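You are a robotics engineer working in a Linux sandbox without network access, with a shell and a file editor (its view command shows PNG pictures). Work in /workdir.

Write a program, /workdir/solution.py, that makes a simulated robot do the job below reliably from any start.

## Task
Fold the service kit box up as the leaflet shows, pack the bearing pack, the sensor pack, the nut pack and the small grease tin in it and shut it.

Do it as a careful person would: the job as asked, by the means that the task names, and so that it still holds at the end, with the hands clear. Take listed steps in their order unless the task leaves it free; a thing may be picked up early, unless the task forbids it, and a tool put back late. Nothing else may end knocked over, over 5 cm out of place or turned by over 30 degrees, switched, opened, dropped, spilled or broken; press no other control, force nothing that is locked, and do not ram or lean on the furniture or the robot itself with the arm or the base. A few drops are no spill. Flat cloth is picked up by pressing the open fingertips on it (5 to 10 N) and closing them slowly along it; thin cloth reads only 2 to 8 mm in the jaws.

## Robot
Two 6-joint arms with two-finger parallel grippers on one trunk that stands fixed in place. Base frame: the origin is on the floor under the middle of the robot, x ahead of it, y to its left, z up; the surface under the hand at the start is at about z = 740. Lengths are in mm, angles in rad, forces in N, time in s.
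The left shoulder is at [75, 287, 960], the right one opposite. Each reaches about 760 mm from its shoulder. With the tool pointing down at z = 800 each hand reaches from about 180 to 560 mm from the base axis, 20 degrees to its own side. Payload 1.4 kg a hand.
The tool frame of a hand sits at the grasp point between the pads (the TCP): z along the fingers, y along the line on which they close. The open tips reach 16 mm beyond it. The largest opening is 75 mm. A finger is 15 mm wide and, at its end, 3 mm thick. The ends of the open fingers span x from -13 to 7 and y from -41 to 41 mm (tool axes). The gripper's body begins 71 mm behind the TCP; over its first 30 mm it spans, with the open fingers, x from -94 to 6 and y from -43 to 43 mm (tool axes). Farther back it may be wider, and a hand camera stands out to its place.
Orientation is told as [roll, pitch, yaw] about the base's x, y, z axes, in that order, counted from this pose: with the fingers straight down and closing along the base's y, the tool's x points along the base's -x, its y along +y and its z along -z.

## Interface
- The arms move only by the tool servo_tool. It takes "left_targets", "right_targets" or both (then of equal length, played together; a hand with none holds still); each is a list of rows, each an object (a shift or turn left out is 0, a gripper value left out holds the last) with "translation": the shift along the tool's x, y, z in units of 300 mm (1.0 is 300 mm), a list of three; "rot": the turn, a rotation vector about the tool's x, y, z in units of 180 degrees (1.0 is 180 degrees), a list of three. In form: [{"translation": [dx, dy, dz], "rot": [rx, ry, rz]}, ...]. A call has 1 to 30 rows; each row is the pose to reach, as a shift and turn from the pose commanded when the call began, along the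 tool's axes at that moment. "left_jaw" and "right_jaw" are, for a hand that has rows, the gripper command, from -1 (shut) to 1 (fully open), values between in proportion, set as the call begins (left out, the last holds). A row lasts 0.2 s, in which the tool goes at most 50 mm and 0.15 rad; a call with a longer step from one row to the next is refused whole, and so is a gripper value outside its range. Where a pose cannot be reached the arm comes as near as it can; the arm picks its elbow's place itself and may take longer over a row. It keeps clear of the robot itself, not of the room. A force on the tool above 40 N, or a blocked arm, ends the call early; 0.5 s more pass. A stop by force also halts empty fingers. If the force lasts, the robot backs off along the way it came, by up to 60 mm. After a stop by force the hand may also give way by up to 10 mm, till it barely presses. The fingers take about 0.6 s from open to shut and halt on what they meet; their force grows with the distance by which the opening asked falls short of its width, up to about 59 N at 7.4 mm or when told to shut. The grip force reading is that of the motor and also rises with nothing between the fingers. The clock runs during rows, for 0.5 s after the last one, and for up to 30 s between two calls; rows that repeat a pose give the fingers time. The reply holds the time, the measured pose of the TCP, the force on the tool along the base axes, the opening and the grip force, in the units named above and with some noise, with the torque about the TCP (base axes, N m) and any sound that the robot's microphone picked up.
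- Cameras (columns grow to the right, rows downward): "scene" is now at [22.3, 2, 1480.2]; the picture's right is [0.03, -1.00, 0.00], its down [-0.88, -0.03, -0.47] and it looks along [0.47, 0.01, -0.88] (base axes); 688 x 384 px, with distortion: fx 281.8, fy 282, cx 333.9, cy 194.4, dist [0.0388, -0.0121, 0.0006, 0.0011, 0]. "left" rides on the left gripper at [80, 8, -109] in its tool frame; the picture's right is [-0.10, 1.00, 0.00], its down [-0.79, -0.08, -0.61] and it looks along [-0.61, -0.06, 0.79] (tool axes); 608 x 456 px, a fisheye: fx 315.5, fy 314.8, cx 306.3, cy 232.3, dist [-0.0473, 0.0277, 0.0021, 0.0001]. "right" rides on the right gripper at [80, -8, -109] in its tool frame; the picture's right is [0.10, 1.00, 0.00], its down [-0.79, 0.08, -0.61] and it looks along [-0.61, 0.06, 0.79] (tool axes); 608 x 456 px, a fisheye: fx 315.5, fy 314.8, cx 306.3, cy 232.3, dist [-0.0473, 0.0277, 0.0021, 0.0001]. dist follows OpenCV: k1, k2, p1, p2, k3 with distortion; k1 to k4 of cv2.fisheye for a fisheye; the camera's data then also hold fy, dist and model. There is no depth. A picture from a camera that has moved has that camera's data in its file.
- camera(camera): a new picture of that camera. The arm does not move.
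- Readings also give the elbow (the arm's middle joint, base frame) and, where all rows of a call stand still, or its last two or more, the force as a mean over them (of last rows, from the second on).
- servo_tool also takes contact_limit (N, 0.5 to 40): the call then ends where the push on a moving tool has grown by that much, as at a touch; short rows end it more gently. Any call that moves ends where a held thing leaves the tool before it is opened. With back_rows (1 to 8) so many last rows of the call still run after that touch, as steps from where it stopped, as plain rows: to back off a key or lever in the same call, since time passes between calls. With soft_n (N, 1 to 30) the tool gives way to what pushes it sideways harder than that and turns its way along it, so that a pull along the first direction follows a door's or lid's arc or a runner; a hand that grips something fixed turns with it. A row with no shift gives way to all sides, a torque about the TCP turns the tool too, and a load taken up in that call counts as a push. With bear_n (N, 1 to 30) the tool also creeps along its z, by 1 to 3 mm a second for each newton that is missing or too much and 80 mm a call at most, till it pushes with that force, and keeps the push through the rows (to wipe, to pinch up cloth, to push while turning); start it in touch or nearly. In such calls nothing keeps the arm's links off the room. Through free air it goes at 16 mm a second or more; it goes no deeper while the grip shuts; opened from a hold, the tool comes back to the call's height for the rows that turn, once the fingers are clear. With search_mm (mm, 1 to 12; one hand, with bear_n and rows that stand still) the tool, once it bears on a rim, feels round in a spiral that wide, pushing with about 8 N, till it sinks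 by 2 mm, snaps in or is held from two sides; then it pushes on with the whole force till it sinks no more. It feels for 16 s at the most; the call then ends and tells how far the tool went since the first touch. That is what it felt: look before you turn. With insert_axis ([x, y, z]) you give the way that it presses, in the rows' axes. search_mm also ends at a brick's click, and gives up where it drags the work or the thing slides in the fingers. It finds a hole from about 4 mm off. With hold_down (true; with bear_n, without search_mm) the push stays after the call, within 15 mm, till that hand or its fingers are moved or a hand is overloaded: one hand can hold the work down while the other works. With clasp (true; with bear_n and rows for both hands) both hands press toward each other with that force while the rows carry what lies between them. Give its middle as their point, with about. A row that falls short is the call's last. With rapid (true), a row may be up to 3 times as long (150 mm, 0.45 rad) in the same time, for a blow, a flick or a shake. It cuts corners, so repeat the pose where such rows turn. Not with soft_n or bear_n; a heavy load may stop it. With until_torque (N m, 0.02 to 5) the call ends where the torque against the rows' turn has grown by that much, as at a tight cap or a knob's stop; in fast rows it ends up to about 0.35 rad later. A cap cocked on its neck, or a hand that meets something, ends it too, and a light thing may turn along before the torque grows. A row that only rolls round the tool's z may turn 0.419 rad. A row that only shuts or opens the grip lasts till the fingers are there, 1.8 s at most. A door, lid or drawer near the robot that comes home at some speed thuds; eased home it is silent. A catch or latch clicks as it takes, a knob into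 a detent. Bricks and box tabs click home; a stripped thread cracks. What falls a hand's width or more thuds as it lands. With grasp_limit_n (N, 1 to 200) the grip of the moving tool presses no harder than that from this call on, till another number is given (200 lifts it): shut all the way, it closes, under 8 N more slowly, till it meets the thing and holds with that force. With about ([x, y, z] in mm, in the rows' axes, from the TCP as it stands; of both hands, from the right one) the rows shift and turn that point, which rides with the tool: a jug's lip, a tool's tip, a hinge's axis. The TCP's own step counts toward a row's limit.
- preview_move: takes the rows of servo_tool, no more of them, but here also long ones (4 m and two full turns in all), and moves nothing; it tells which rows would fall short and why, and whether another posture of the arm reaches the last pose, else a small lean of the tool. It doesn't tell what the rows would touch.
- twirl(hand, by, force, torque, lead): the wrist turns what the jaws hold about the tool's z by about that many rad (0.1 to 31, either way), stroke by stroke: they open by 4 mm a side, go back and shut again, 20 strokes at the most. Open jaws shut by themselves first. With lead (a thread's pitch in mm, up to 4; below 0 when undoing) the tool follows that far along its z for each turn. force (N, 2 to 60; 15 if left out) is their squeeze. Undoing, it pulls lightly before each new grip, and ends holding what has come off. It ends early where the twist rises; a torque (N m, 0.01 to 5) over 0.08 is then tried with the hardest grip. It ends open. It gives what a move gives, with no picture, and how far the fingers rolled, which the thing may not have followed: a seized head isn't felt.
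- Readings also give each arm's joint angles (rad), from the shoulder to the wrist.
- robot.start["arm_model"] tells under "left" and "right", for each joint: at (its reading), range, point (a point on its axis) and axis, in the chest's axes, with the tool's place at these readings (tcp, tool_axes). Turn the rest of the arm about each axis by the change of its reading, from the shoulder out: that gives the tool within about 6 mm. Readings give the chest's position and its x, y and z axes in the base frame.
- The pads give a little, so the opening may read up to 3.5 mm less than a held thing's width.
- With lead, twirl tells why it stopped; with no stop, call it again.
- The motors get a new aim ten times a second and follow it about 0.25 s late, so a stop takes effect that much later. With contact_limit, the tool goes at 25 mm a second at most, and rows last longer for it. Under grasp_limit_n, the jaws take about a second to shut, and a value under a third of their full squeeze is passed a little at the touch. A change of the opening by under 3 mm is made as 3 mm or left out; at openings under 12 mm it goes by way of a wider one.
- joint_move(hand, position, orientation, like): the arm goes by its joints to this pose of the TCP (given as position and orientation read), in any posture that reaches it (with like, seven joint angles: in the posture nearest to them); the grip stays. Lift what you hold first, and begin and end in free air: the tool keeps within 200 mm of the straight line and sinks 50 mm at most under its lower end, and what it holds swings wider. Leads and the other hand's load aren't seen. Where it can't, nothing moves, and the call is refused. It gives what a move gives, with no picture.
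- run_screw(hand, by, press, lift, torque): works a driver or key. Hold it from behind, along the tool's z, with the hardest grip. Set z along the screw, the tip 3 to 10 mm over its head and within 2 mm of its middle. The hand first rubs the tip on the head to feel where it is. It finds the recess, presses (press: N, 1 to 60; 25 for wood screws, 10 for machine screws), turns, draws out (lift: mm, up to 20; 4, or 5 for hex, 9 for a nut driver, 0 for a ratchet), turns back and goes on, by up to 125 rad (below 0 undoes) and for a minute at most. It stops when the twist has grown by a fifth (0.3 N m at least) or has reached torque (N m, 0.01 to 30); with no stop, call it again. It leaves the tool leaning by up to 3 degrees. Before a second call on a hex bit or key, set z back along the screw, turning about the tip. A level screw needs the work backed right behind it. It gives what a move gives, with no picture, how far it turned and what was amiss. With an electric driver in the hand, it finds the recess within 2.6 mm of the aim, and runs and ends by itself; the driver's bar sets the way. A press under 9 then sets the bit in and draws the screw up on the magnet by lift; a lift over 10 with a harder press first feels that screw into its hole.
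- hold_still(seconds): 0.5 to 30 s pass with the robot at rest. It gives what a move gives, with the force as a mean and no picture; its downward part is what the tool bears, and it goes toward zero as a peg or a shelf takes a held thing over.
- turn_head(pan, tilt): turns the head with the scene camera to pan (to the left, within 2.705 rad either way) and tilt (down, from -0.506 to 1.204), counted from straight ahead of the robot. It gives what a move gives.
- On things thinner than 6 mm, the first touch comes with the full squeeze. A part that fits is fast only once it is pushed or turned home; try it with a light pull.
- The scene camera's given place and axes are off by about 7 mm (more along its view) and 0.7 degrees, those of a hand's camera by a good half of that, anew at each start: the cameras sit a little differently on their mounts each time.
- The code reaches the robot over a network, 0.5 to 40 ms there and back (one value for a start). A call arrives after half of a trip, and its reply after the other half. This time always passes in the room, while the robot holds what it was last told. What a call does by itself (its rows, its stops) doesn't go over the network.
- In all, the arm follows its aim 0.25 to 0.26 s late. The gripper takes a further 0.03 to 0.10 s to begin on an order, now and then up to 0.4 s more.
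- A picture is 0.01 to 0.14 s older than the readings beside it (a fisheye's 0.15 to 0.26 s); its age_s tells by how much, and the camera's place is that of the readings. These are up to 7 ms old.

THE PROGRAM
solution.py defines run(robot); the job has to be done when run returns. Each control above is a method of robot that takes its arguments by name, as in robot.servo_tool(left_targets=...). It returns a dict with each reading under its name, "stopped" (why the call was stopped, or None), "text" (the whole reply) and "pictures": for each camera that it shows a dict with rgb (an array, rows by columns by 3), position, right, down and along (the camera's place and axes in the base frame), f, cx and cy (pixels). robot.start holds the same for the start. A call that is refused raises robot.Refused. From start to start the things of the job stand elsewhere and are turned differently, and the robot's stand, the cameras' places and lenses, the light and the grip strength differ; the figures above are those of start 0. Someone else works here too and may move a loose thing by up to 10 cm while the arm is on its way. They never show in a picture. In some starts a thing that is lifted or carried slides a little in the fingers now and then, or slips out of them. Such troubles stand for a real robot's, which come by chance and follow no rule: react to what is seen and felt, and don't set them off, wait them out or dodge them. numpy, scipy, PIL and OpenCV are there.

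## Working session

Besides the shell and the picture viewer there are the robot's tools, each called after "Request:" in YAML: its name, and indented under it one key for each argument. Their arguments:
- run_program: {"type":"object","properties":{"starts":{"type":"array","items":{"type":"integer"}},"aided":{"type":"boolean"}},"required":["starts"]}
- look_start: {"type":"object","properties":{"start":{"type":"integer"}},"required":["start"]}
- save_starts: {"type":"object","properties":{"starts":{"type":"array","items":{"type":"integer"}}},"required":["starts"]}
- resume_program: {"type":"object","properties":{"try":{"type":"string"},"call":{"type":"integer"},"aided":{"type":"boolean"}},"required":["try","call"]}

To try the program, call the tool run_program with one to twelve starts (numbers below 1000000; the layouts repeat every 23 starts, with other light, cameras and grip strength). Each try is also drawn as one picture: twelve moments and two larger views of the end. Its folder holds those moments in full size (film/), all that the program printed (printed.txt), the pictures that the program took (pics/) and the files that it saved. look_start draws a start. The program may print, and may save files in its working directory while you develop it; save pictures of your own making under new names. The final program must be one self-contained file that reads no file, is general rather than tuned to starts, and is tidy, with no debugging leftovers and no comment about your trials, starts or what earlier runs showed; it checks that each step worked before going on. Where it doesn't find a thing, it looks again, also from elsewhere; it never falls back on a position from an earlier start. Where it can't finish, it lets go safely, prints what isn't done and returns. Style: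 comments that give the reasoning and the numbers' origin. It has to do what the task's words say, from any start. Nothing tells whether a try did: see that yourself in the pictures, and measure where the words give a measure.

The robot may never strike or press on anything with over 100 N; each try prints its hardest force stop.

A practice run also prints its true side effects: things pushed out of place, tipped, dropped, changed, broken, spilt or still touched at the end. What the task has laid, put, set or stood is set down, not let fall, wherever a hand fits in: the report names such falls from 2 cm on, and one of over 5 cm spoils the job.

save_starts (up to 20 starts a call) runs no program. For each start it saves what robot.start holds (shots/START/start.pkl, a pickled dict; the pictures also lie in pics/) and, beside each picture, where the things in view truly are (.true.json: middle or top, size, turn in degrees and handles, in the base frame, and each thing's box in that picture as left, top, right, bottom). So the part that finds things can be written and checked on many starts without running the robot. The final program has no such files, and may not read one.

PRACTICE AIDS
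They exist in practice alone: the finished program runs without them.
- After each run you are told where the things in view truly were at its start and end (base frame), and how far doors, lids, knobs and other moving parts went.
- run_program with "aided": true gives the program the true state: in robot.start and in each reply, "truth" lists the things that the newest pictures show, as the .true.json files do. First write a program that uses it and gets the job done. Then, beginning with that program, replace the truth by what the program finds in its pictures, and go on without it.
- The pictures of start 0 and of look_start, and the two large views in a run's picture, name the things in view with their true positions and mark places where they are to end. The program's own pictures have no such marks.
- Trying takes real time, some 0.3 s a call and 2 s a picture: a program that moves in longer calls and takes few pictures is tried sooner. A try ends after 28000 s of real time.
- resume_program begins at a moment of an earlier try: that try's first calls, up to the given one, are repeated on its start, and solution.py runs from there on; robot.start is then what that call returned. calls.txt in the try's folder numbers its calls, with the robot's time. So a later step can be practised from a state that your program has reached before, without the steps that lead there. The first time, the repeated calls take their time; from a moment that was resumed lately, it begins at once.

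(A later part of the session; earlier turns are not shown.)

View /workdir/pics/m.png

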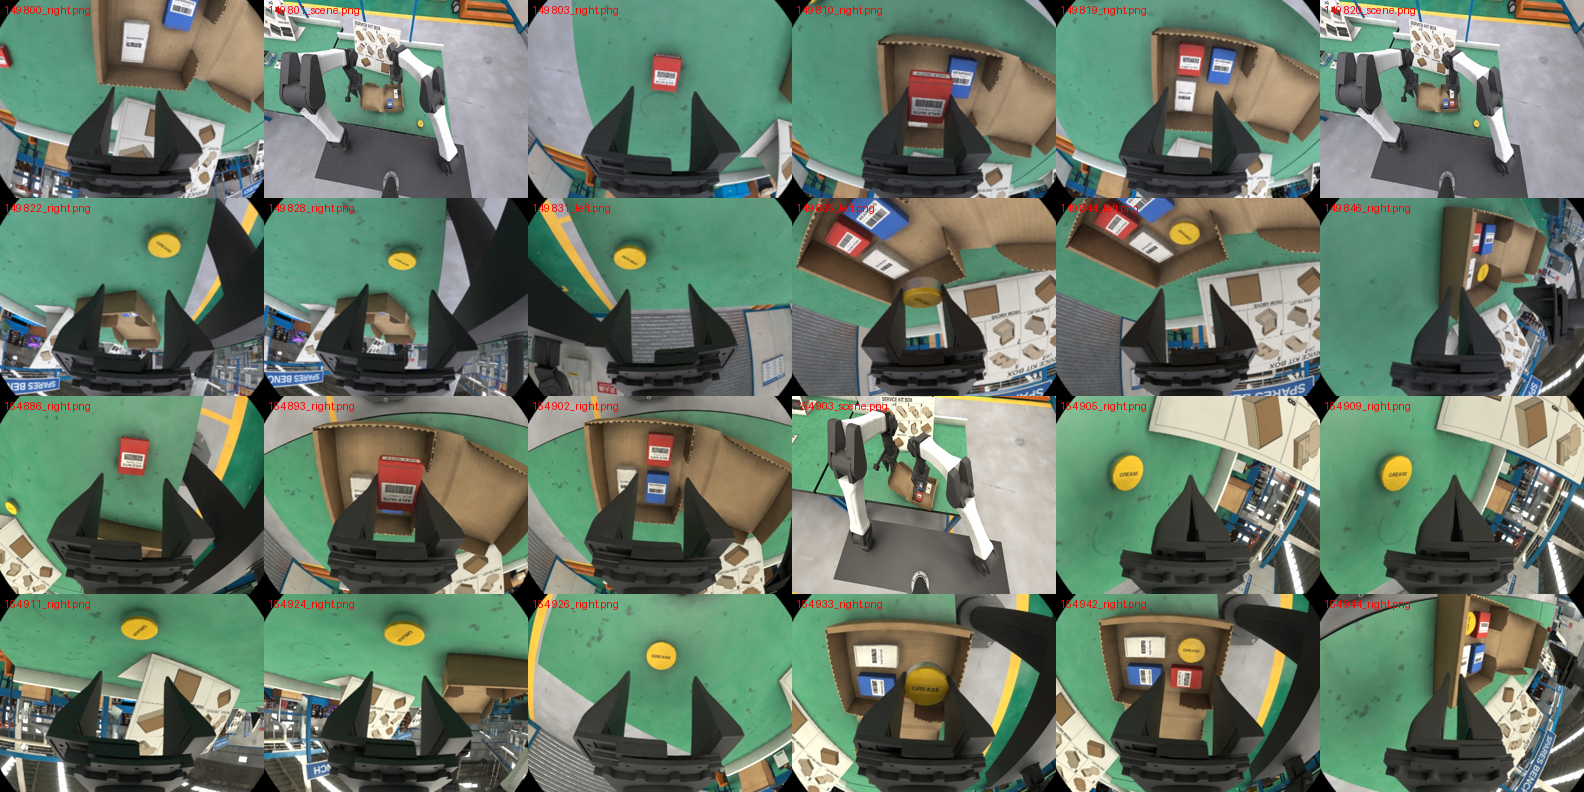

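```bash
cd /workdir; cat src/f_fold.py | cut -c1-170 | head -420
```

```text
# ---------------------------------------------------------------- the ways to fold

TORQUE = 1.25                      # N mm that a mm of crease resists with while it is being folded
SET = 0.58                         # the share of a fold that stays once it has been held for some seconds

# The creases' angles once the inner wall's tabs have clicked into the floor.
LOCKED = {"front": (90, 0), "top": (79, 0), "inner": (101, 0), **{name + end: (90, 0) for name in ("side", "front ear") for end in "+-"}}

# Where a hand may hold the blank down: panel, cost (the nearer to the floor the better), place in the flat blank.
FLOOR_SPOTS = [("floor", 0, (x, y)) for y in (-35, 35) for x in (0, -50, 50)]
HOLDING_SPOTS = FLOOR_SPOTS + [(name, cost, (x, y)) for name, cost, y in (("front", 2, -102), ("back", 2, 102), ("inner", 6, -158), ("lid", 6, 170))
                               for x in (0, -50, 50)]
LID_SPOTS = [("lid", cost, (x, y)) for cost, y in ((0, 190), (3, 160)) for x in (0, -40, 40)]


def extent(name, far):
    """From where to where a panel's outline runs along its crease, so far from it."""
    panel = PANELS[name]
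    p = apply(inverse(panel.crease), np.column_stack([panel.outline, np.zeros(len(panel.outline))]))
    return np.sort(p[abs(p[:, 0] - far) < 0.5, 1])


def edge_spots(name):
    """Places along a crease at which the panel has its full length, with their cost."""
    ends = extent(name, PANELS[name].length)
    return [(5 * abs(share), ends.mean() + share * np.ptp(ends)) for share in (0, -0.32, 0.32)]


def across(elevation, sign, lean=0):
    """In a crease's frame: fingers that point at the crease from this elevation and close across it."""
    return axes((-cos(elevation), 0, -sin(elevation)), (0, sign, 0)) @ ry(np.radians(lean))


def against(key, way, box, names, opening=0):
    """Shift a key along `way` to where its fingers just touch these panels, coming from that way."""
    balls = place_balls(key.pose, hand_balls("left", opening)[:2 * len(FINGER)])
    shift = 60.0
    for _ in range(12):
        gap = box.gaps(balls + np.append(way * shift, 0))[among(names)].min()
        shift -= gap
        if gap < 0.3 or shift < -10:
            break
    return key.shifted(way * shift)


def flank_slope(R, outward):
    """By how many degrees the flank of the shut fingers that faces against `outward` looks upward."""
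    near, far = (turn(frame(R=R), [(x, y, z) for x in (6, back) for y in (-thick, thick)]) for z, thick, back in ((16, 3, -6), (0, 5.3, -18)))
    run = (far @ outward).min() - (near @ outward).min()
    return np.degrees(np.arctan2(run, 16 * -R[2, 2]))


def polar(radius, angle):
    """A vector in a crease's frame."""
    return np.array([radius * cos(angle), 0, radius * sin(angle)])


def stages(start, end, step):
    return np.linspace(start, end, int(abs(end - start) / step) + 2)


def push(box, name, along, R, effort=1.0, finger=0.0):
    """Fingers that push a panel round a level crease: by its edge while it is low, later on its face."""
    C, family = box.crease(name, along), [name] if name.startswith("side") else with_children(name)
    ahead = [other for other in family if other in (name, "inner") or box.angles[other] < 50]
    corners = apply(inverse(C), np.vstack([box.corners(other) for other in ahead])) * (1, 0, 1)
    edge = turn(C, corners[np.linalg.norm(corners, axis=1).argmax()])
    span, out = np.linalg.norm(edge), unit(edge)
    normal, level = np.cross(C[:3, 1], out), np.cross(C[:3, 1], UP)
    rise = np.degrees(np.arctan2(out[2], out @ level)) % 360
    # A wing is so short that the fingers would jam on its edge if they were led deeper than they first touch it.
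    overlap, steep = (9, 75) if name.startswith("wing") else (17, 60)
    face = np.clip((rise - steep) / 30, 0, 1)
    radius = span - face * np.clip(0.3 * span, 17, 45)
    tip = C[:3, 3] + radius * out + (1 - face) * overlap * R[:, 2]
    # A fingertip that drags on the table would wedge: it keeps 7 mm above it, if the edge is high enough.
    tip[2] = max(tip[2], TABLE + np.clip(C[2, 3] + edge[2] - TABLE - 9, 3.5, 7))
    if finger:
        # Open fingers lean only so far that the rear one keeps off the table as well.
        most = np.arcsin(np.clip((tip[2] - TABLE - 7) / abs(2 * finger), 0, 1))
        R = C[:3, :3] @ ry(min(most - np.arcsin(abs(R[2, 1])), 0)) @ C[:3, :3].T @ R
    key = against(key_at(np.eye(4), tip, R, (0, finger, TIP)), level if rise < 90 else normal, box, family, 2 * abs(finger))
    # Friction lifts the edge only while the fingers also push toward the crease.
    slant = np.clip(rise + flank_slope(R, level) + 15, 28, 90)
    lift = TORQUE * np.ptp(extent(name, 0)) / ((radius + span) / 2)          # the fingers slide inward only half as far as they are led
    # Panels with a second crease would buckle there under the full push.
    inward = {"front": 3, "back": 1.5}.get(name, 6)
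    force = -effort * lift * normal - (1 - face) * max(lift * cos(slant) / sin(slant), inward * cos(rise)) * out
    # Once the panel lags by some 6 degrees, the next steps' force would only jam the fingers on its edge, or make them
    # slide down its face and lose their leverage.
    return Step(key.pushing(force), 2 * abs(finger), box, with_children(name) + ["table"], speed=25 if span < 120 else 45,
                steer=(-normal, face * out) if effort else None, slack=span * sin(6))


def push_plan(box, name, top, along, R, finger=0.0):
    start = box.angles[name]
    steps = [push(box.but({name: angle}), name, along, R, float(angle > start), finger) for angle in stages(start, top, 10 if name.startswith("wing") else 15)]
    beside = Step(steps[0].key.shifted(17 * box.crease(name)[:3, 0]), steps[0].opening, box, ["table"], exact=True)
    touch = Step(steps[0].key.pushing((0, 0, 0)), steps[0].opening, box, steps[0].touching, speed=25)
    return [drawn_out(beside, 50), beside, touch] + steps


class Work:
    """An operation on the box.

    Its options are pairs of a cost and the arguments of one way to plan it. `places` are where the box may be
    put for it, the best first: y and yaw (degrees) at which the arms' reach and joint limits allow it.
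    """
    spots = HOLDING_SPOTS
    locked, seated, gain = False, False, 0          # what no picture shows: a work sets them when it has heard or felt it

    def __init__(self, name, places=()):
        self.name, self.places = name, places

    def __str__(self):
        return f"{type(self).__name__.lower()} of the {self.name}"

    def holds(self, eyes, box, steps, hand):
        """The options of the hand that holds the box down meanwhile, and the steps that it has to leave room for."""
        boxes = [step.box for step in steps[::max(len(steps) // 3, 1)] + steps[-1:]]
        return [(cost + extra, (spot, R, boxes)) for name, extra, spot in self.spots
                if all(later.lies_flat(name) for later in boxes) and on_map(eyes.from_edge, apply(box.base, [(*spot, 0)]))[0] > 20
                for cost, R in leanings(np.eye(4), (0.5, SIGN[hand], 0), 30)], steps

    def hold_plan(self, box, spot, R, boxes):
        """Shut fingertips pressing on a panel that lies on the table."""
        key = key_at(box.base, (*spot, CARD + 1), box.base[:3, :3].T @ R, force=(0, 0, -20))
        flat = [name for name in PANELS if boxes[0].lies_flat(name)] + ["table"]
        return ([Step(key.shifted(-65 * R[:, 2]), 0, box)] + [Step(key.shifted(z * UP), 0, box, flat) for z in (6, 2, -2)] +
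                [Step(key.pushing((0, 0, -10)), 0, box, flat, weighs=True)] + [Step(key, 0, later, flat) for later in boxes])

    def act(self, space, hand, steps):
        return space.perform(hand, steps)

    def give_up(self, space, hand):
        space.withdraw(hand)


class Pinch(Work):
    """Lift a panel that lies flat: one fingertip presses beside its crease, the other pinches its edge."""
    spots = None
    IDLE = 21                      # each degree that the hand tilts beyond this adds one to the fold that stays

    def __init__(self, name, places=(), risen=0):
        super().__init__(name, places)
        self.tops = [(abs(risen + top - 38) * 1.5, top) for top in (38, 33, 28, 23) if risen + top - self.IDLE < 27]

    def length(self):
        return PANELS[self.name].length + (PANELS["inner"].length if self.name == "top" else 0)

    def options(self, eyes, box):
        options = []
        for cost, along in edge_spots(self.name):
            crease, edge, beyond = on_map(eyes.from_edge, apply(box.crease(self.name, along), [(x, 0, 0) for x in (-5, self.length(), self.length() + 12)]))
            # The outer fingertip must not catch on the table's edge: it stands on the table, or the card overhangs.
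            risk = 6 * max(12 - max(beyond, -edge), 0)
            options += [(cost + risk + abs(lean) + extra, (along, sign, lean, top)) for sign in (1, -1)
                        for lean in (0, -15, 15, -30, 30) for extra, top in self.tops if crease > 10]
        return options

    def plan(self, box, along, sign, lean, top):
        name = self.name
        C, start = box.crease(name, along), box.angles[name] + (box.angles["inner"] if name == "top" else 0)
        corner = -6 * np.sign(lean)
        lead = max(start, 0) + 4.5           # by this the panel is ahead of the line between the fingertips
        span = self.length() * cos(lead)
        weight = 26 if start < 8 else 20
        touching = ["table", PANELS[name].parent] + with_children(name)

        def step(z, tilt, opening, press=0, inward=0.0, **manner):
            inward *= np.clip((35 - tilt) / 20, 0, 1) * (1 if start < 8 else 0.6)
            key = key_at(C, (-5, 0, z), across(90 + tilt, sign, lean), (corner, -sign * opening / 2, TIP), (-inward * press, 0, -press))
            return Step(key, opening, box.but({name: tilt + lead}), touching, **manner)

        wide = span + 14
        steps = [step(40, -4.5, wide), step(17, -4.5, wide, exact=True), step(7, -4.5, wide), step(0, -4.5, wide, 1, speed=12),
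                 step(0, -4.5, wide, 14, speed=12, weighs=True), step(0, -4.5, wide, weight, speed=12),
                 step(0, -4.5, wide, weight, 0.31, speed=12), step(0, -4.5, span + 2, weight, 0.31, grip=11)]
        steps += [step(0, tilt, span + 1, weight, 0.31, grip=11, spin=5) for tilt in np.linspace(-4.5, top, 4)[1:]]
        steps[-1].hold = 8
        steps += [Step(steps[-1].key.pushing((0, 0, -press)), 75, steps[-1].box, touching) for press in (10, 0)]
        return steps + [drawn_out(steps[-1], 50, box)]

    def act(self, space, hand, steps):
        if not space.perform(hand, steps[:-3]):
            return False
        if self.name == "top" and abs(space.arms.opening(hand) - self.length()) < 14:
            self.gain = np.degrees(separation(steps[0].key.pose, steps[-1].key.pose)[1]) - 4.5 - self.IDLE
        return space.perform(hand, steps[-3:])

    def outcome(self, box):
        return {"inner": (15, 14)} if self.name == "top" else {self.name: (15, 10)}


class Sweep(Work):
    """Push a panel whose edge is off the table so far past its place that it stays there when it springs back."""
    TOPS = {"side": 150, "front": 90, "wing": 155}

    def __init__(self, name, places=()):
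        super().__init__(name, places)
        # Held beyond the floor, the box would fold at the crease opposite the wall.
        kind = name.rstrip("+-")
        self.top, self.spots = self.TOPS[kind], {"side": HOLDING_SPOTS, "front": FLOOR_SPOTS, "wing": LID_SPOTS}[kind]

    def options(self, eyes, box):
        outward = box.crease(self.name)[:3, 0]
        return [(cost + extra + max(-flank_slope(R, outward), 0), (along, R))
                for extra, along in edge_spots(self.name) for cost, R in leanings(np.eye(4), -outward, 15)]

    def plan(self, box, along, R):
        steps = push_plan(box, self.name, self.top, along, R)
        steps[-1].hold = 10
        # The way back ends where the panel no longer follows.
        steps += [Step(step.key.pushing((0, 0, 0)), 0, step.box, step.touching) for step in steps[-2:2:-1]
                  if step.box.angles[self.name] > SET * self.top - 15]
        return steps + [drawn_out(steps[-1], 55)]

    def outcome(self, box):
        if self.name == "front":
            return {"front": (42, 15), "inner": (30, 15)}
        # The hand that holds the lid down reaches over the back ears, and may have brushed them.
        ears = {ear: (box.angles[ear], 12) for ear in ("back ear+", "back ear-") if self.spots is LID_SPOTS}
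        return {self.name: (SET * self.top, 25), **ears}


class Hoist(Work):
    """An inner wall that is bent far would only fold on under a push: fingers hold it by its faces and lead the front wall up."""
    spots = FLOOR_SPOTS

    def options(self, eyes, box):
        return [((115 - top + abs(lean)) / 3 + abs(along) / 10, (top, along, sign, lean))
                for top in (115, 100) for along in (0, -40, 40) for sign in (1, -1) for lean in (0, -15, 15, -30, 30)]

    def plan(self, box, top, along, sign, lean):
        start = box.angles["front"]

        def step(angle, opening, pull=0, **manner):
            shape = box.but({"front": angle, "inner": min(box.angles["inner"], top - angle - box.angles["top"])})
            key = key_at(shape.crease("inner", along, shape.angles["inner"]), (24, 0, 0), across(0, sign, lean))
            return Step(key.pushing(pull * shape.crease("top")[:3, 2]), opening, shape, ["inner"], speed=25, **manner)

        steps = [step(start, 30, exact=True), step(start, 3, grip=45)] + [step(angle, 3, 3, grip=45) for angle in stages(start, 90, 15)[1:]]
        steps[-1].exact, steps[-1].hold = True, 10
        steps += [step(SET * 90, 3, grip=45), step(SET * 90, 30)]
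        return [drawn_out(steps[0], 50)] + steps + [drawn_out(steps[-1], 50)]

    def outcome(self, box):
        return {"front": (42, 15), "inner": (40, 15)}


class Twist(Work):
    """Fingers that reach down along an ear's upright crease, hold the ear by its faces and turn it in."""

    def options(self, eyes, box):
        return [(abs(lean) / 2 + 2 * (150 - top) + i, (top, sign, lean, upright))
                for sign in (1, -1) for lean in (0, -12, 12, -24, 24) for top in (150, 142, 134) for i, upright in enumerate((89, 80))]

    def plan(self, box, top, sign, lean, upright):
        name, side = self.name, PANELS[self.name].parent
        start, held = box.angles[name], box.but({side: upright})
        down, radius = -np.sign(box.crease(name)[2, 1]), PANELS[name].length - (9 if sign > 0 else 16)

        def step(shape, angle, opening, **manner):
            R = held.crease(name, fold=angle)[:3, :3] @ axes((0, down, 0), (sign, 0, 0)) @ ry(np.radians(lean))
            key = key_at(np.eye(4), apply(shape.crease(name, fold=angle), (radius, down * 4, 0)), R)
            return Step(key, opening, shape.but({name: angle}), [name], **manner)

        wide = 30 + abs(upright - box.angles[side]) / 2
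        steps = [step(box, start, wide), step(held, start, wide)] + [step(held, angle, 3, grip=40) for angle in stages(start, top, 25)]
        steps[-1].hold = 12
        rest = min(SET * top, 90)
        steps += [step(held, rest, 3, grip=40), step(box, rest, 3, grip=40), step(box, rest, 24)]
        return [drawn_out(steps[0], 45)] + steps + [drawn_out(steps[-1], 45)]

    def outcome(self, box):
        return {self.name: (84, 25)}


class Roll(Work):
    """Open fingers astride the front wall: the leading one rolls the inner wall over, the other backs the front."""

    def options(self, eyes, box):
        return [(abs(along - 40) / 2, (along, sign)) for along in (40, 30, 50, 58) for sign in (1, -1)]

    def plan(self, box, along, sign):
        start, top, inner = (box.angles[name] for name in ("front", "top", "inner"))
        C, family = box.crease("front", sign * along), with_children("front")
        touching, wide = family + ["front ear+", "front ear-"], 52

        def on_wall(front, top, over):
            """The spot on the inner wall that the leading fingertip keeps to."""
            return (polar(PANELS["front"].length, front) + polar(PANELS["top"].length, front + top) + polar(34, front + over) +
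                    polar(CARD / 2, front + over - 90))

        def step(front, top, over, force, tilt=36, opening=wide):
            key = key_at(C, on_wall(front, top, over), across(90 - tilt, sign), (0, -sign * opening / 2, TIP), force)
            return Step(key, opening, box.but({"front": front, "top": top, "inner": over - top}), touching, speed=25)

        steps = []
        for angle in np.linspace(start, 90, 3):
            steps.append(step(angle, top, top + inner, polar(2.2 * (angle - start) / (90 - start + 1), angle + 90)))
            steps[-1].key = against(steps[-1].key, C[:3, 0], steps[-1].box, family, wide).pushing(steps[-1].key.force)
        steps = [Step(steps[0].key.shifted(turn(C, shift)), wide, box) for shift in ((30, 0, 40), (10, 0, 0))] + steps
        steps += [step(90, 12, over, polar(3.5, 180 + over)) for over in np.linspace(top + inner, 90, 4)[1:]]
        backing = np.array([CARD / 2, 0, 22])
        for top, over, press, squeeze in ((12, 100, 12, 0), (15, 120, 16, 4), (25, 140, 14, 7), (45, 160, 12, 8), (60, 180, 12, 9)):
            line = on_wall(90, top, over) - backing
            tilt = np.clip(np.degrees(np.arctan2(line[2], -line[0])) - (over - 100) / 10, -5, 36)
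            steps.append(step(90, top, over, (0, 0, -press), tilt, np.linalg.norm(line)))
            steps[-1].opening -= squeeze
        done = steps[-1].box.but({"top": 90, "inner": 90, "side+": 90, "side-": 90})

        def seat(lean, height, press, opening=10, grip=8):
            key = key_at(C, (-3.4, 0, height), across(90, sign, lean), (-6, 0, TIP))
            return Step(Key(key.pose, (0, 0, -press), (-85, 0, -71)), opening, done, touching + ["body", "side+", "side-"], speed=20, grip=grip)

        steps += [seat(0, 19, 0), seat(12, 9, 5), seat(24, 9, 10), seat(26, 9, 20), seat(20, 9, 0), seat(20, 9, 0, 26, None)]
        return steps + [seat(0, 75, 0, 26, None)]

    def act(self, space, hand, steps):
        arms, clicks = space.arms, space.arms.clicks
        space.perform(hand, steps[:8])
        for step in steps[8:13]:
            space.perform(hand, [step])
            space.eyes.note("roll", hand)  # DEV
            if arms.lag(hand)[2] < -20:
                raise Trouble("the inner wall has jammed")
        if not 6 < arms.opening(hand) < 17:
            raise Trouble("the two walls are not between the fingers")
        if space.perform(hand, steps[13:-3]):
            for press in (25, 29, 33, 37, 41):
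                if arms.clicks >= clicks + 2 or arms.opening(hand) < 5 or not arms.move(rest=4, **{hand: steps[-4].key.pushing((0, 0, -press))}):
                    break
                space.eyes.note(f"seat {press}", hand)  # DEV
        self.locked = arms.clicks > clicks
        return space.perform(hand, steps[-3:])

    def outcome(self, box):
        if not self.locked:
            return {"front": (55, 20), "top": (30, 10), "inner": (70, 25)}
        return LOCKED


class Seat(Work):
    """The tabs click while the inner wall still stands 1.5 mm high: shut fingertips on its top press it home."""
    spots = None

    def options(self, eyes, box):
        # The fingertips' end is twice as wide as it is thick, and is safest lying across the wall.
        return [(abs(along) / 5 + abs(lean) + 8 * abs(cos(roll)), (along, lean, roll))
                for along in (0, -30, 30) for lean in (0, -12, 12) for roll in range(0, 360, 45)]

    def plan(self, box, along, lean, roll):
        key = key_at(box.base, (along, -71, 55.5), axes((sin(lean), 0, -cos(lean)), (cos(roll), sin(roll), 0)))
        touching, above = with_children("front") + ["front ear+", "front ear-"], Step(key.shifted(55 * UP), 0, box)
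        presses = [Step(key.pushing(-press * UP), 0, box, touching, speed=25) for press in (10, 38, 0)]
        return [above, Step(key.shifted(6 * UP), 0, box, touching, exact=True)] + presses + [above]

    def act(self, space, hand, steps):
        arms = space.arms
        if not space.perform(hand, steps[:3]) or arms.lag(hand)[2] > 9:
            raise Trouble("the fingertips are not on the wall")
        # The creases give at some 25 N; the robot stops at 40.
        for press in range(28, 52, 3):
            if not arms.move(rest=5, **{hand: steps[2].key.pushing(-press * UP)}) or arms.reply[hand + "_contact_force"][2] > 32:
                self.seated = apply(arms.pose(hand), (0, 0, TIP))[2] > TABLE + 20
                space.eyes.note(f"seat {press}", hand)  # DEV
                break
        return space.perform(hand, steps[-2:])

    def outcome(self, box):
        return {"top": (90, 0), "inner": (90, 0)} if self.seated else {}


class Lift(Work):
    """Fingers that hold a wing by its faces raise the back wall with the lid. Pushed from below, the lid's hinge might fold instead."""
    # The pull tips the tray unless it is held down well away from its front.
    spots = [("floor", cost, (x, y)) for cost, y in ((0, 25), (4, -10)) for x in (0, -45)]

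    def options(self, eyes, box):
        return [(70 - top + (slip - 15) / 4 + inward / 3, (top, slip, inward)) for top, slip, inward in product((70, 60, 50), (15, 35), (0, 18))]

    def plan(self, box, top, slip, inward):
        start, wing = box.angles["back"], "wing+"          # the far wing leaves the other hand more room

        def step(angle, opening, pull=0, **manner):
            share = (angle - start) / (top - start)
            shape = box.but({"back": angle, wing: box.angles[wing] + share * inward})
            # The card may swivel between the pads; 51 degrees is as far as the camera lets the fingers lean over the lid.
            R = across(0, 1, slip * (1 - share) - 51)
            key = key_at(shape.crease(wing, -12, shape.angles[wing]), (30, 0, 0), R, (-3, 0, TIP - 10))
            # Drawn away from its hinge as well, the lid stays in line with the wall.
            return Step(key.pushing(turn(shape.crease("lid"), (pull / 3, 0, pull))), opening, shape, [wing], **manner)

        steps = [step(start, 30, exact=True), step(start, 3, grip=30)] + [step(angle, 3, 4, grip=30, spin=15) for angle in stages(start, top, 15)[1:]]
        steps[-1].exact, steps[-1].hold = True, 12
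        steps += [step(angle, 3, grip=30, spin=15) for angle in stages(top, SET * top, 15)[1:]] + [step(SET * top, 26)]
        return [drawn_out(steps[0], 50)] + steps + [drawn_out(steps[-1], 55)]

    def outcome(self, box):
        return {"back": (28, 15), "lid": (box.angles["lid"], 12)}


class Bend(Work):
    """Fingers that hold the flap by its faces and turn it; the lid leans back as far as the wrist needs."""

    def options(self, eyes, box):
        # A lid that is laid right back stays so low that the fingers which shut it later meet the flap, and fold the hinge too early.
        return [(cost + (118 - top) * 2 + abs(lean) / 3 + abs(along - 30) / 10, (top, low, along * sign, sign, lean))
                for top in (118, 110) for cost, low in ((1, 45), (5, 30), (9, 15), (35, 2))
                for along in (30, 0, 50) for sign in (1, -1) for lean in (0, -15, 15, -30)]

    def plan(self, box, top, low, along, sign, lean):
        back, start = box.angles["back"], box.angles["flap"]

        def step(share, angle, opening, **manner):
            shape = box.but({"back": back + share * min(low - back, 0), "flap": angle})
            key = key_at(shape.crease("flap", along, angle), (14, 0, 0), across(0, sign, lean))
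```

```bash
cd /workdir; cat src/f_fold.py | cut -c1-170 | tail -n +421; ls pics | grep -i leaf
```

```text
            return Step(key, opening, shape, ["flap", "lid"], **manner)

        steps = [step(0, start, 30)] + [step(share, start + share * (top - start), 3, grip=45) for share in np.linspace(0, 1, 6)]
        steps[-1].hold = 12
        steps += [step(0.6, SET * top, 3, grip=45), step(0.6, SET * top, 26)]
        return [drawn_out(steps[0], 50)] + steps + [drawn_out(steps[-1], 50)]

    def outcome(self, box):
        return {"back": (box.angles["back"] - 7, 6), "flap": (67, 15)}


def way_to(box, goal, share=1.0):
    """The box on its way to a place. It turns with its long lid on the robot's side, away from the leaflet."""
    start, end = (np.array([*T[:2, 3], (np.arctan2(T[1, 0], T[0, 0]) + np.pi / 2) % (2 * np.pi) - np.pi / 2]) for T in (box.base, goal))
    count = int(share * np.linalg.norm((end - start) * (1, 1, 200)) / 40) + 2
    return [box.but(base=on_table(*place)) for place in np.linspace(start, start + share * (end - start), count)]


class Drag(Work):
    """Fingers that take a standing wall by its faces and slide the box to a place, or a part of the way."""
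    spots = None

    def __init__(self, goal):
        super().__init__("box")
        self.goal = goal

    def options(self, eyes, box):
        return [(60 * (1 - share) + abs(lean) / 3 + abs(along) / 15, (name, along, sign, lean, share))
                for name in SIDES if box.angles[name] > 55 for along in (0, -40, 40) for sign in (1, -1)
                for lean in (0, -15, 15, -30, 30) for share in (1, 0.6, 0.3)]

    def plan(self, box, name, along, sign, lean, share):
        # Leant inward a little, a loose wall keeps the floor on the table.
        angle = box.angles[name]
        held = np.clip(90, angle, angle + 5)

        def step(shape, angle, opening, lift=0, **manner):
            key = key_at(shape.crease(name, along, angle), (PANELS[name].length - 22, 0, 0), across(0, sign, lean))
            return Step(key.shifted(lift * UP), opening, shape, [name], **manner)

        way = way_to(box, self.goal, share)
        steps = [step(box, angle, 34), step(box, angle, 3, grip=25)] + [step(shape, held, 3, 2, grip=25, spin=20) for shape in way]
        steps += [step(way[-1], angle, 3, grip=25, spin=20, exact=True), step(way[-1], angle, 26)]
        return [drawn_out(steps[0], 50)] + steps + [drawn_out(steps[-1], 50)]

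    def outcome(self, box):
        return {}


class Slide(Drag):
    """Shut fingertips that trail on the table push the flat blank, by its rim, one stroke toward a place."""
    STROKE = 35
    # Spots on the rim: panel, place in the flat blank, and the way into the card.
    RIM = [(name, (s * x, y, 0), (-s, 0, 0)) for end, s in (("+", 1), ("-", -1))
           for name, x, y in (("side" + end, 143, -40), ("side" + end, 143, 50), ("wing" + end, 130, 215), ("inner", 88, -160), ("flap", 76, 292))]
    RIM += [("inner", (0, -183, 0), (0, 1, 0)), ("flap", (-50, 313, 0), (0, -1, 0)), ("flap", (50, 313, 0), (0, -1, 0))]

    def pushed(self, box, spot, way):
        """The blank after a stroke: it slides and turns as if all its friction acted 140 mm from its middle."""
        lever = np.cross(UP, spot - MIDDLE) / 140
        shift = np.linalg.solve(np.eye(3) + np.outer(lever, lever), self.STROKE * way)
        return box.but(base=box.base @ frame(MIDDLE + shift, rz(lever @ shift / 140)) @ frame(-MIDDLE))

    def options(self, eyes, box):
        options = []
        for name, spot, way in self.RIM:
            spot, way = np.array(spot, float), np.array(way, float)
            shapes = box, self.pushed(box, spot, way)
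            # Up to 0.35 rad, its turn matters little.
            before, after = (shift + 200 * max(angle - 0.35, 0) for shift, angle in (separation(shape.base, self.goal) for shape in shapes))
            if (after < before - 6 and box.lies_flat(name) and eyes.spares_leaflet(shapes)
                    and on_map(eyes.from_edge, apply(box.base, [spot - 16 * way, spot + self.STROKE * way])).min() > 12):
                options += [(self.STROKE + after - before + cost, (spot, way, R)) for cost, R in leanings(np.eye(4), -way, 15)
                            if R[:, 2] @ way < 0.01 and R[2, 2] < -0.8 and flank_slope(R, -way) > -28]
        return options

    def plan(self, box, spot, way, R):
        later, touching = self.pushed(box, spot, way), ["table"] + [name for name in PANELS if box.lies_flat(name)]

        def step(far, height, force=(0, 0, 0), **manner):
            return Step(key_at(box.base, spot + far * way + height * UP, R, force=force), 0, later if far > 0 else box, touching, **manner)

        # The fingertips' flank is 4 mm from their middle. Their rubber drags with as much as presses on it.
        steps = [step(-16, 50), step(-16, 12, exact=True), step(-16, 0, -4 * UP, speed=15)]
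        steps += [step(far, 0, 1.8 * way - 3 * UP, speed=15, steer=(turn(box.base, way), np.zeros(3))) for far in stages(-14, self.STROKE - 4, 10)]
        return steps + [step(self.STROKE - 14, 0), step(self.STROKE - 14, 50)]

    def act(self, space, hand, steps):
        if not space.perform(hand, steps[:3]):
            return False
        # The touch tells the table's height, so that the fingertips can go on lightly.
        rise = -space.arms.lag(hand)[2]
        for step in steps[3:]:
            step.key = step.key.shifted(rise * UP).pushing(step.key.force)
        return space.perform(hand, steps[3:])


class Shut(Work):
    """Open fingers: the leading one pushes the lid over, and the other comes to stand behind the back wall."""
    LATE = 8                       # so many of its last steps come after the other hand has left the front wall
    pressed_home = False

    def options(self, eyes, box):
        return [(abs(lean) / 3, (sign, lean)) for sign in (1, -1) for lean in (0, -12, 12, -24, 24)]

    def plan(self, box, sign, lean):
        upright, half, corner = box.but({"back": 90}), 35, -6 * np.sign(lean)
        # The rear fingertip comes to stay 2 mm behind the wall and 18 mm under the hinge.
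        C, behind = box.crease("back"), apply(upright.crease("lid"), (-18, 0, -CARD / 2 - 2))

        def tilted(tilt):
            return C[:3, :3] @ across(90 - tilt, sign, lean)

        def step(angle, tilt=None, press=0.0):
            shape = upright.but({"lid": angle, "flap": box.angles["flap"] if angle < 66 else 100})
            lid = shape.crease("lid", fold=angle)
            point, radius = (corner, -sign * half, TIP), 55
            if tilt is None:
                rear = apply(inverse(lid), behind)
                radius = rear[0] + np.sqrt(4 * half ** 2 - (rear[2] + CARD / 2) ** 2)
                tilt = 90 - angle + np.degrees(np.arcsin((rear[2] + CARD / 2) / (2 * half)))
            key = key_at(np.eye(4), apply(lid, (radius, 0, -CARD / 2)), tilted(tilt), point, press * lid[:3, 2])
            return Step(key, 2 * half, shape, ["lid", "back"], speed=35, exact=not press)

        def astride(back):
            share = (back - box.angles["back"]) / (91 - box.angles["back"])
            shape = box.but({"back": back, "lid": box.angles["lid"] + 9 * share})
            lid = shape.crease("lid", fold=shape.angles["lid"])
            key = key_at(np.eye(4), apply(lid, (14, 0, -CARD / 2)), tilted(54), (corner, -sign * 14, TIP), 4.5 * share * unit(lid[:3, 2] - C[:3, 0]))
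            return Step(key, 28, shape, ["back", "lid"], speed=25)

        if box.angles["lid"] < 45:
            steps = push_plan(box, "back", 90, 0, tilted(32), -sign * half)
            steps += [push(upright.but({"lid": max(box.angles["lid"], 15)}), "lid", 0, tilted(32), 1.0, -sign * half), step(30, 32), step(45, 36)]
        else:
            # A lid that has sprung open again keeps most of its fold, and would shut too early under such a push. So
            # the fingers push astride its hinge; they must not slide there, or their friction lifts the box.
            steps = [astride(back) for back in stages(box.angles["back"], 90, 12)]
            beside = Step(steps[0].key.shifted(17 * C[:3, 0]), 28, box, exact=True)
            steps = [drawn_out(beside, 50), beside] + steps
            for opening, force in ((28, 5), (50, 5), (70, 3)):
                key = key_at(np.eye(4), behind + 3 * UP, tilted(54), (corner, sign * opening / 2, TIP), -force * C[:3, 0])
                steps.append(Step(key, opening, upright, ["back", "lid"], speed=25))
        steps += [step(58), step(69), step(73), step(77), step(83), step(90), step(90, press=8), step(90)]
        return steps + [drawn_out(steps[-1], 100)]

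    def holds(self, eyes, box, steps, hand):
        steps = steps[:-self.LATE][-3:]
        return [(abs(lean) / 2 + abs(along) / 10 + abs(elevation - 42), (along, sign, lean, elevation, [step.box for step in steps[1:]]))
                for along in (0, -30, 30) for sign in (1, -1) for lean in (0, -15, 15) for elevation in (42, 35)], steps

    def hold_plan(self, box, along, sign, lean, elevation, boxes):
        """Slightly open fingers astride the front wall's upper edge: one presses on its top, one backs its face."""
        C, touching, half = box.crease("front", along), with_children("front"), 5
        key = key_at(C, (2 - 2 * half * sin(elevation), 0, 53), across(elevation, sign, lean), (-6 * np.sign(lean), -sign * half, TIP))
        beside, above = (Step(key.shifted(turn(C, shift)), 2 * half, box, touching, speed=25) for shift in ((10, 0, 4), (0, 0, 3)))
        return [drawn_out(beside, 45), beside, above] + [Step(key.pushing((0, 0, -12)), 2 * half, later, touching, speed=25) for later in boxes]

    def tuck_plan(self, box, along, sign, lean):
        """Shut fingertips on the flap's face draw the lid down, and bend the flap in before it meets the front wall."""
        back, start = box.angles["back"], box.angles["flap"]
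        high = 180 - back - box.angles["lid"]

        def step(slope, angle, dip, radius=30):
            shape = box.but({"back": 89, "lid": 91 - slope, "flap": angle}) if angle > start else box
            F = shape.crease("flap", along, angle)
            R = box.crease("front")[:3, :3] @ across(dip, sign, lean)
            key = against(key_at(np.eye(4), apply(F, (radius, 0, 0)), R), -F[:3, 2], shape, ["flap"])
            return Step(key, 0, shape, ["flap", "lid"] + with_children("front"), speed=20, exact=True)

        steps = [step(high, start, 42), step(high, 85, 38), step(high, 104, 34), step(21, 104, 34), step(17, 104, 34), step(13, 102, 34, 27)]
        away = Step(steps[-1].key.shifted(turn(box.base, (0, -22, 6))), 0, steps[-1].box, ["flap"])
        return [drawn_out(steps[0], 50), drawn_out(steps[0], 10)] + steps + [away, drawn_out(away, 50)]

    def act(self, space, hand, steps):
        arms, eyes, other = space.arms, space.eyes, OTHER[hand]
        early, late = steps[:-self.LATE], steps[-self.LATE:]
        if not space.perform(hand, early):
            return False
        space.withdraw(other)
        eyes.expect({"back": (90, 2), "lid": (59, 4), "flap": (eyes.box.angles["flap"], 4)})
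        space.confirm(other, steps[0].box.base)
        options = [(abs(lean) / 2 + abs(along) / 10, (along, sign, lean)) for along in (0, -20, 20) for sign in (1, -1) for lean in (0, -15, 15)]
        choice = space.choose(other, options, partial(self.tuck_plan, eyes.box), space.swept(hand, early[-1:] + late[:3]))
        if choice is None:
            raise Trouble("the flap cannot be reached")
        tuck = space.approach(other, self.tuck_plan, choice[1])
        space.perform(other, tuck[:5])
        for lid, finger in zip(late[:3], tuck[5:8]):
            arms.move(20, **{hand: lid.key, other: finger.key})
            arms.settle(hand)
            arms.settle(other)
            eyes.note("in", other)  # DEV
        space.perform(hand, late[3:4])
        space.perform(other, tuck[-2:])
        eyes.expect({"back": (88, 2), "lid": (85, 4), "flap": (90, 20)})
        eyes.glance(other)
        space.withdraw(other, 40)
        space.confirm(other, steps[0].box.base)
        # Outside the wall the flap would have sprung back to under 70 degrees.
        if eyes.box.angles["flap"] < 73:
            raise Trouble("the flap has missed the box")
        self.pressed_home = space.perform(hand, late[4:])
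        return self.pressed_home

    def give_up(self, space, hand):
        """The lid follows the hand as it springs open, and comes to rest only when the hand is well away."""
        space.withdraw(hand)
        with suppress(Trouble):
            space.park(hand)

    def outcome(self, box):
        if not self.pressed_home:
            return {"back": (54, 15), "lid": (50, 20), "flap": (68, 10)}
        return {"back": (88, 3), "lid": (92, 12), "flap": (88, 3)}
```

```bash
cd /workdir; cat dev/why.py; cat dev/mk.sh; grep -h "== lift\|== bend" runs/120_start*/log.txt | cut -c1-150; grep -A14 "== lift" runs/120_start124/log.txt | cut -c1-220
```

```text
from off import *
def why(j,hand,steps,other=None):
    s=j.space;worst=(99,);wc=(99,)
    for i,st in enumerate(steps):
        q,aim,room=s.postures(hand,st.key)
        r=[np.minimum(q-Q_LOW,Q_HIGH-q),np.minimum(aim-Q_LOW,Q_HIGH-aim)+.04,.5-abs(aim-q)]
        k=np.unravel_index(np.argmin(r),(3,6))
        if 100*room-4<worst[0]: worst=(100*room-4,i,'qag'[k[0]]+str(k[1]+1))
        if room<0: continue
        c=s.clearance(hand,q,st.key.pose,st.opening,st.box,st.touching,other);ca=self_clearance(arm_balls(hand,aim,st.opening),other);cs=self_clearance(arm_balls(hand,q,st.opening),other)
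        og=j.eyes.other_gaps(arm_balls(hand,q,st.opening,st.key.pose))
        if min(c,ca)<wc[0]: wc=(min(c,ca),i,'aim' if ca<c else 'self' if cs==c else 'other '+part(og.argmin()) if og.min()-8<=c+0.1 else 'box')
    return f'reach {worst[0]:.0f}@{worst[1:]} clear {wc[0]:.0f}@{wc[1:]}'
def show(j,w,box=None,hands=HANDS,n=8):
    box=box or j.eyes.box
    for hand in hands:
        for c,a in sorted(w.options(j.eyes,box),key=lambda o:o[0])[:n]:
            print(hand[0],f'{c:.0f}',[round(float(x)) if np.isscalar(x) and not isinstance(x,str) else x if isinstance(x,str) else x[:,2].round(1).tolist() for x in a],why(j,hand,w.plan(box,*a)))
if __name__=='__main__':
    j=load(sys.argv[1],int(sys.argv[2]))
    print(j.eyes.belief.mean[PLACE]*(1,1,.2865),{n:(None if i.pose is None else i.pose[:2,3].round()) for n,i in j.eyes.items.items()})
    show(j,eval(sys.argv[3]),None,sys.argv[4].split(','),int(sys.argv[5]))
# mk.sh [run call] : builds solution.py, with the state of that run at that call for resuming
cd /workdir; cat src/a_*.py src/b_*.py src/c_*.py src/d_*.py src/e[1-4]_*.py src/f_fold.py src/f2_carry.py src/g_job.py > dev/all.py; cat dev/all.py dev/probe.py dev/exp.py > solution.py
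if [ -n "$1" ]; then python3 -c "
import base64,zlib
print('STATE =',base64.b64encode(zlib.compress(open('runs/$1/state_$2.pkl','rb').read())))" >> solution.py; fi
python3 -m pyflakes solution.py 2>/dev/null | head
== lift of the back: left 9 [50, 15, 0] (-45, -10) call 618
== bend of the flap: left 42 [118, 45, 50, 1, 0] (50, 35) call 650
== lift of the back: left 6 [50, 15, 0] (-45, 25) call 750
== bend of the flap: left 38 [118, 45, 30, 1, 0] (0, 35) call 781
== lift of the back: left 20 [60, 15, 0] (-45, -10) call 631
== bend of the flap: left 36 [118, 15, 30, 1, 0] (50, -35) call 675
== lift of the back: left 18 [60, 15, 0] (-45, -10) call 611
== bend of the flap: left 30 [118, 15, 30, 1, 0] (0, 35) call 655
== lift of the back: left 16 [60, 15, 0] (-45, 25) call 681
== bend of the flap: left 33 [118, 15, 30, 1, 0] (50, -35) call 710
== lift of the back: left 21 [60, 15, 0] (-45, -10) call 618
== bend of the flap: left 32 [118, 15, 30, 1, 0] (50, 35) call 664
== lift of the back: left 15 [60, 15, 0] (-45, 25) call 629
== bend of the flap: left 38 [118, 45, 30, 1, -15] (0, -35) call 660
== lift of the back: left 24 [70, 15, 18] (0, -10) call 728
== bend of the flap: left 30 [118, 15, 30, 1, -15] (50, 35) call 758
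== lift of the back: left 18 [60, 15, 0] (-45, -10) call 623
== bend of the flap: left 29 [118, 15, 30, 1, 0] (0, 35) call 668
== lift of the back: left 15 [60, 15, 0] (-45, 25) call 674
== bend of the flap: left 36 [118, 15, 30, 1, 0] (0, 35) call 720
== lift of the back: left 23 [70, 15, 0] (0, -10) call 630
== bend of the flap: left 30 [118, 15, 30, 1, -15] (50, -35) call 660
== lift of the back: left 26 [70, 15, 0] (-45, -10) call 578
== bend of the flap: left 34 [118, 30, 30, 1, -15] (0, -35) call 606
== lift of the back: left 9 [50, 15, 0] (-45, -10) call 618
held 1297s call 643 b=50 l=-6 | l [ 89.3 127.9 105.5] want [ 88.  125.2 105.1] F [ 2.1  3.3 -2.2] w 2.2 29.5
  #88 r 1306s 75/75 d[ 0.2  0.4 -0.3] e[-3 -4 -0] b=16?(20) l=6?(-0)
  #89 l 1306s 74/74 d[-0.6  0.5 -0.3] e[-3 -4 -0] b=20 l=-1(-0)
-- advance call 650 1306s real 1653s box [403.5  11.9  -8.3]
== bend of the flap: left 42 [118, 45, 50, 1, 0] (50, 35) call 650
held 1350s call 668 fl=118 | l [-53.5 252.2  73.7] want [-50.  248.7  76.3] F [-1.6  0.8  0.6] w 2.0 55.7
  #92 r 1359s 38/38 d[-1.7 -0.3  0. ] e[-4 -3 -0] b=20?(20) fl=66?(67)
  #93 l 1359s 122/124 d[-1.2 -0.1  0.5] e[-4 -3 -1] b=21(20) fl=70(67)
-- carry call 675 1359s real 1725s box [404.8  11.9  -7.5]
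== carry bearing pack: right z [ 0.  -0.3 -1. ] [ 367.3 -243.1] -> [371.6  50.6 743. ] call 675
grasp 1372s call 682  | r [   2.8 -260.2    3.5] want [   0.6 -261.8    3.6] F [-1.1  0.5  3.2] w 39.8 11.3
-- carry call 693 1388s real 1755s box [405.4  11.5  -7.5]
== carry sensor pack: right z [ 0.   0.3 -1. ] [ 496.4 -239.3] -> [438.2 -15.1 743. ] call 693
grasp 1403s call 699  | r [ 121.9 -236.2    3.3] want [ 122.2 -236.     3.6] F [-0.3  0.5 -0.1] w 35.2 10.1
```

```bash
cd /workdir; sed -n 1,200p src/d_space.py | grep -n "def \|class " ; awk '/def ease/,/def swept/' src/d_space.py | head -90; awk '/def perform/,/def withdraw/' src/d_space.py | head -70
```

```text
5:class Step:
16:    def __init__(self, key, opening, box, touching=(), speed=60, spin=35, grip=None, hold=0, steer=None, slack=np.inf, exact=False, weighs=False):
21:    def runs_into(self, other):
27:def drawn_out(step, way, box=None):
32:def self_clearance(balls, other):
40:class Space:
41:    def __init__(self, arms, eyes):
46:    def body(self, hand):
49:    def clearance(self, hand, q, pose, opening, box, touching=(), other=None):
60:    def postures(self, hand, key):
68:    def ease(self, hand, steps, other=None, at_least=0):
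86:    def choose(self, hand, options, plan, other=None, merit=-np.inf):
99:    def swept(self, hand, steps):
103:    def route(self, hand, goal, opening):
107:        def gap(q):
112:        def free(a, b):
141:    def travel(self, hand, pose, opening):
152:    def approach(self, hand, plan, arguments):
164:    def finds_box(self, hand, base):
173:    def confirm(self, hand, base):
177:    def withdraw(self, hand, way=55):
186:    def perform(self, hand, steps):
    def ease(self, hand, steps, other=None, at_least=0):
        """How comfortably a hand can do these steps: 0 just about, 45 at best; None if worse than at_least."""
        joints, reach, clear = [], 25, 20
        for step in steps:
            q, aim, room = self.postures(hand, step.key)
            reach = min(reach, 100 * room - 4)
            if reach < 0 or reach + clear < at_least or (joints and abs(q - joints[-1][0]).max() > 2):
                return None
            joints.append((q, aim))
        for (q, aim), step in zip(joints, steps):
            clear = min(clear, self.clearance(hand, q, step.key.pose, step.opening, step.box, step.touching, other))
            if aim is not q:
                # The robot judges its own body's safety by the aim.
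                clear = min(clear, self_clearance(arm_balls(hand, aim, step.opening), other))
            if clear < 0 or reach + clear < at_least:
                return None
        return reach + clear

    def choose(self, hand, options, plan, other=None, merit=-np.inf):
        """Of the options (cost, arguments of plan), the best one's steps, arguments and merit; None if none has this merit."""
        best = None
        for cost, arguments in sorted(options, key=lambda option: option[0]):
            if 45 - cost <= merit:
                break
            steps = plan(*arguments)
            ease = self.ease(hand, steps, other, merit + cost)
            if ease is not None:
                merit = ease - cost
                best = steps, arguments, merit
        return best

    def swept(self, hand, steps):
    def perform(self, hand, steps):
        """Do steps, as many as may be in one move; True if none was stopped."""
        keys, extra, excess = [], np.zeros(2), 0.0
        for step, following in zip(steps, steps[1:] + [None]):
            if step.steer is not None:
                extra = self.steer(hand, step, extra)
                continue
            keys.append(step.key.pushing(step.key.force + UP * np.clip(-step.key.force[2], 0, excess)))
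            jaw = 0 if step.grip else step.opening
            grip = step.grip or 200              # 200 N lifts the limit
            changes = abs(jaw - self.arms.jaw[hand]) > 1 or grip != self.grip[hand]
            if VERBOSE: following = None  # DEV
            if not changes and following and step.runs_into(following):
                continue
            self.grip[hand] = grip
            if not self.arms.move(step.speed, step.spin, {hand: jaw} if changes else None, grip if changes else None,
                                  (7 if step.grip else 3) if changes else 1, **{hand: keys}):
                return False
            keys = []
            if VERBOSE: self.eyes.note(f"step {steps.index(step)}", hand)  # DEV
            if step.weighs:
                # In a stiff posture a few mm of error make many newtons. The reading's friction accounts for 3 N.
                excess = np.clip(self.arms.reply[hand + "_contact_force"][2] + step.key.force[2] - 3, 0, 16)
                if excess: print(f"excess {excess:.0f}")  # DEV
            if step.exact:
                self.arms.settle(hand)
                if VERBOSE: self.eyes.note("exact", hand)  # DEV
            if step.hold:
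                self.arms.wait(step.hold)
                self.eyes.note("held", hand)  # DEV
        return True

    def steer(self, hand, step, extra):
        """Push with the step's force and `extra` newtons more, ahead and aside; return the extra for the next step."""
        key, ways = step.key, np.array(step.steer)
        guess = key.force @ ways[0]
        for pause in [0] + ([step.hold / 3] * 3 if step.hold else [0] * 5):
            self.arms.move(step.speed, step.spin, rest=1 + int(pause / ROW_TIME), **{hand: key.pushing(key.force + extra @ ways)})
            lag = ways @ self.arms.lag(hand)
            give = [1000 * (joint_torques(hand, self.arms.goal[hand], way, key.point) ** 2 / STIFFNESS).sum() for way in ways]
            if len(VERBOSE) > 1: self.eyes.note(f"steer {guess:.1f} {extra.round(1)} lag {lag.round(1)} give {np.round(give, 1)}", hand)  # DEV
            extra = np.clip(extra + 0.7 * lag / np.maximum(give, 1), (-guess, 0), (guess + 2, 3))
            if lag.max() < step.slack and not step.hold:
                break
        # Too little is soon made good, but too much would fling the hand over the panel's edge.
        return np.minimum(extra, 0.4 * extra)

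    def view(self, hand, target, wanted):
        """Bring a hand's camera to look at a point along about this direction; False if it cannot."""
        lens, now = self.eyes.belief.mount[hand][:3, 3], self.arms.pose(hand)
        gaze = unit((-0.35, 0, 0.94))          # in the tool's frame: just above the fingers in the picture

        def plan(R, distance):
            return [Step(Key(frame(target - R @ (lens + distance * gaze), R)), 75, self.eyes.box)]

        options = [(np.degrees(np.arccos(np.clip(R @ gaze @ unit(wanted), -1, 1))) / 1.5 + 4 * separation(now, frame(R=R))[1] + (distance - 290) / 12,
                    (R, distance)) for _, R in leanings(np.eye(4), UP, 0) for distance in (290, 370, 470)]
        choice = self.choose(hand, options, plan)
        if choice is not None:
            self.make_room(hand, choice[0])
            self.travel(hand, choice[0][0].key.pose, 75)
        return choice is not None

    def make_room(self, hand, steps):
        if self_clearance(self.body(OTHER[hand]), self.swept(hand, steps)) < 15:
            self.park(OTHER[hand])

    def park(self, hand):
        """Out to its own side, where it hides nothing from the head's camera and leaves the other arm room."""
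        self.travel(hand, true_pose(hand, np.array([-0.6, 0.3, 1.45, 1.35, 1.55, 0]), self.eyes.errors(hand)), self.arms.jaw[hand])
```

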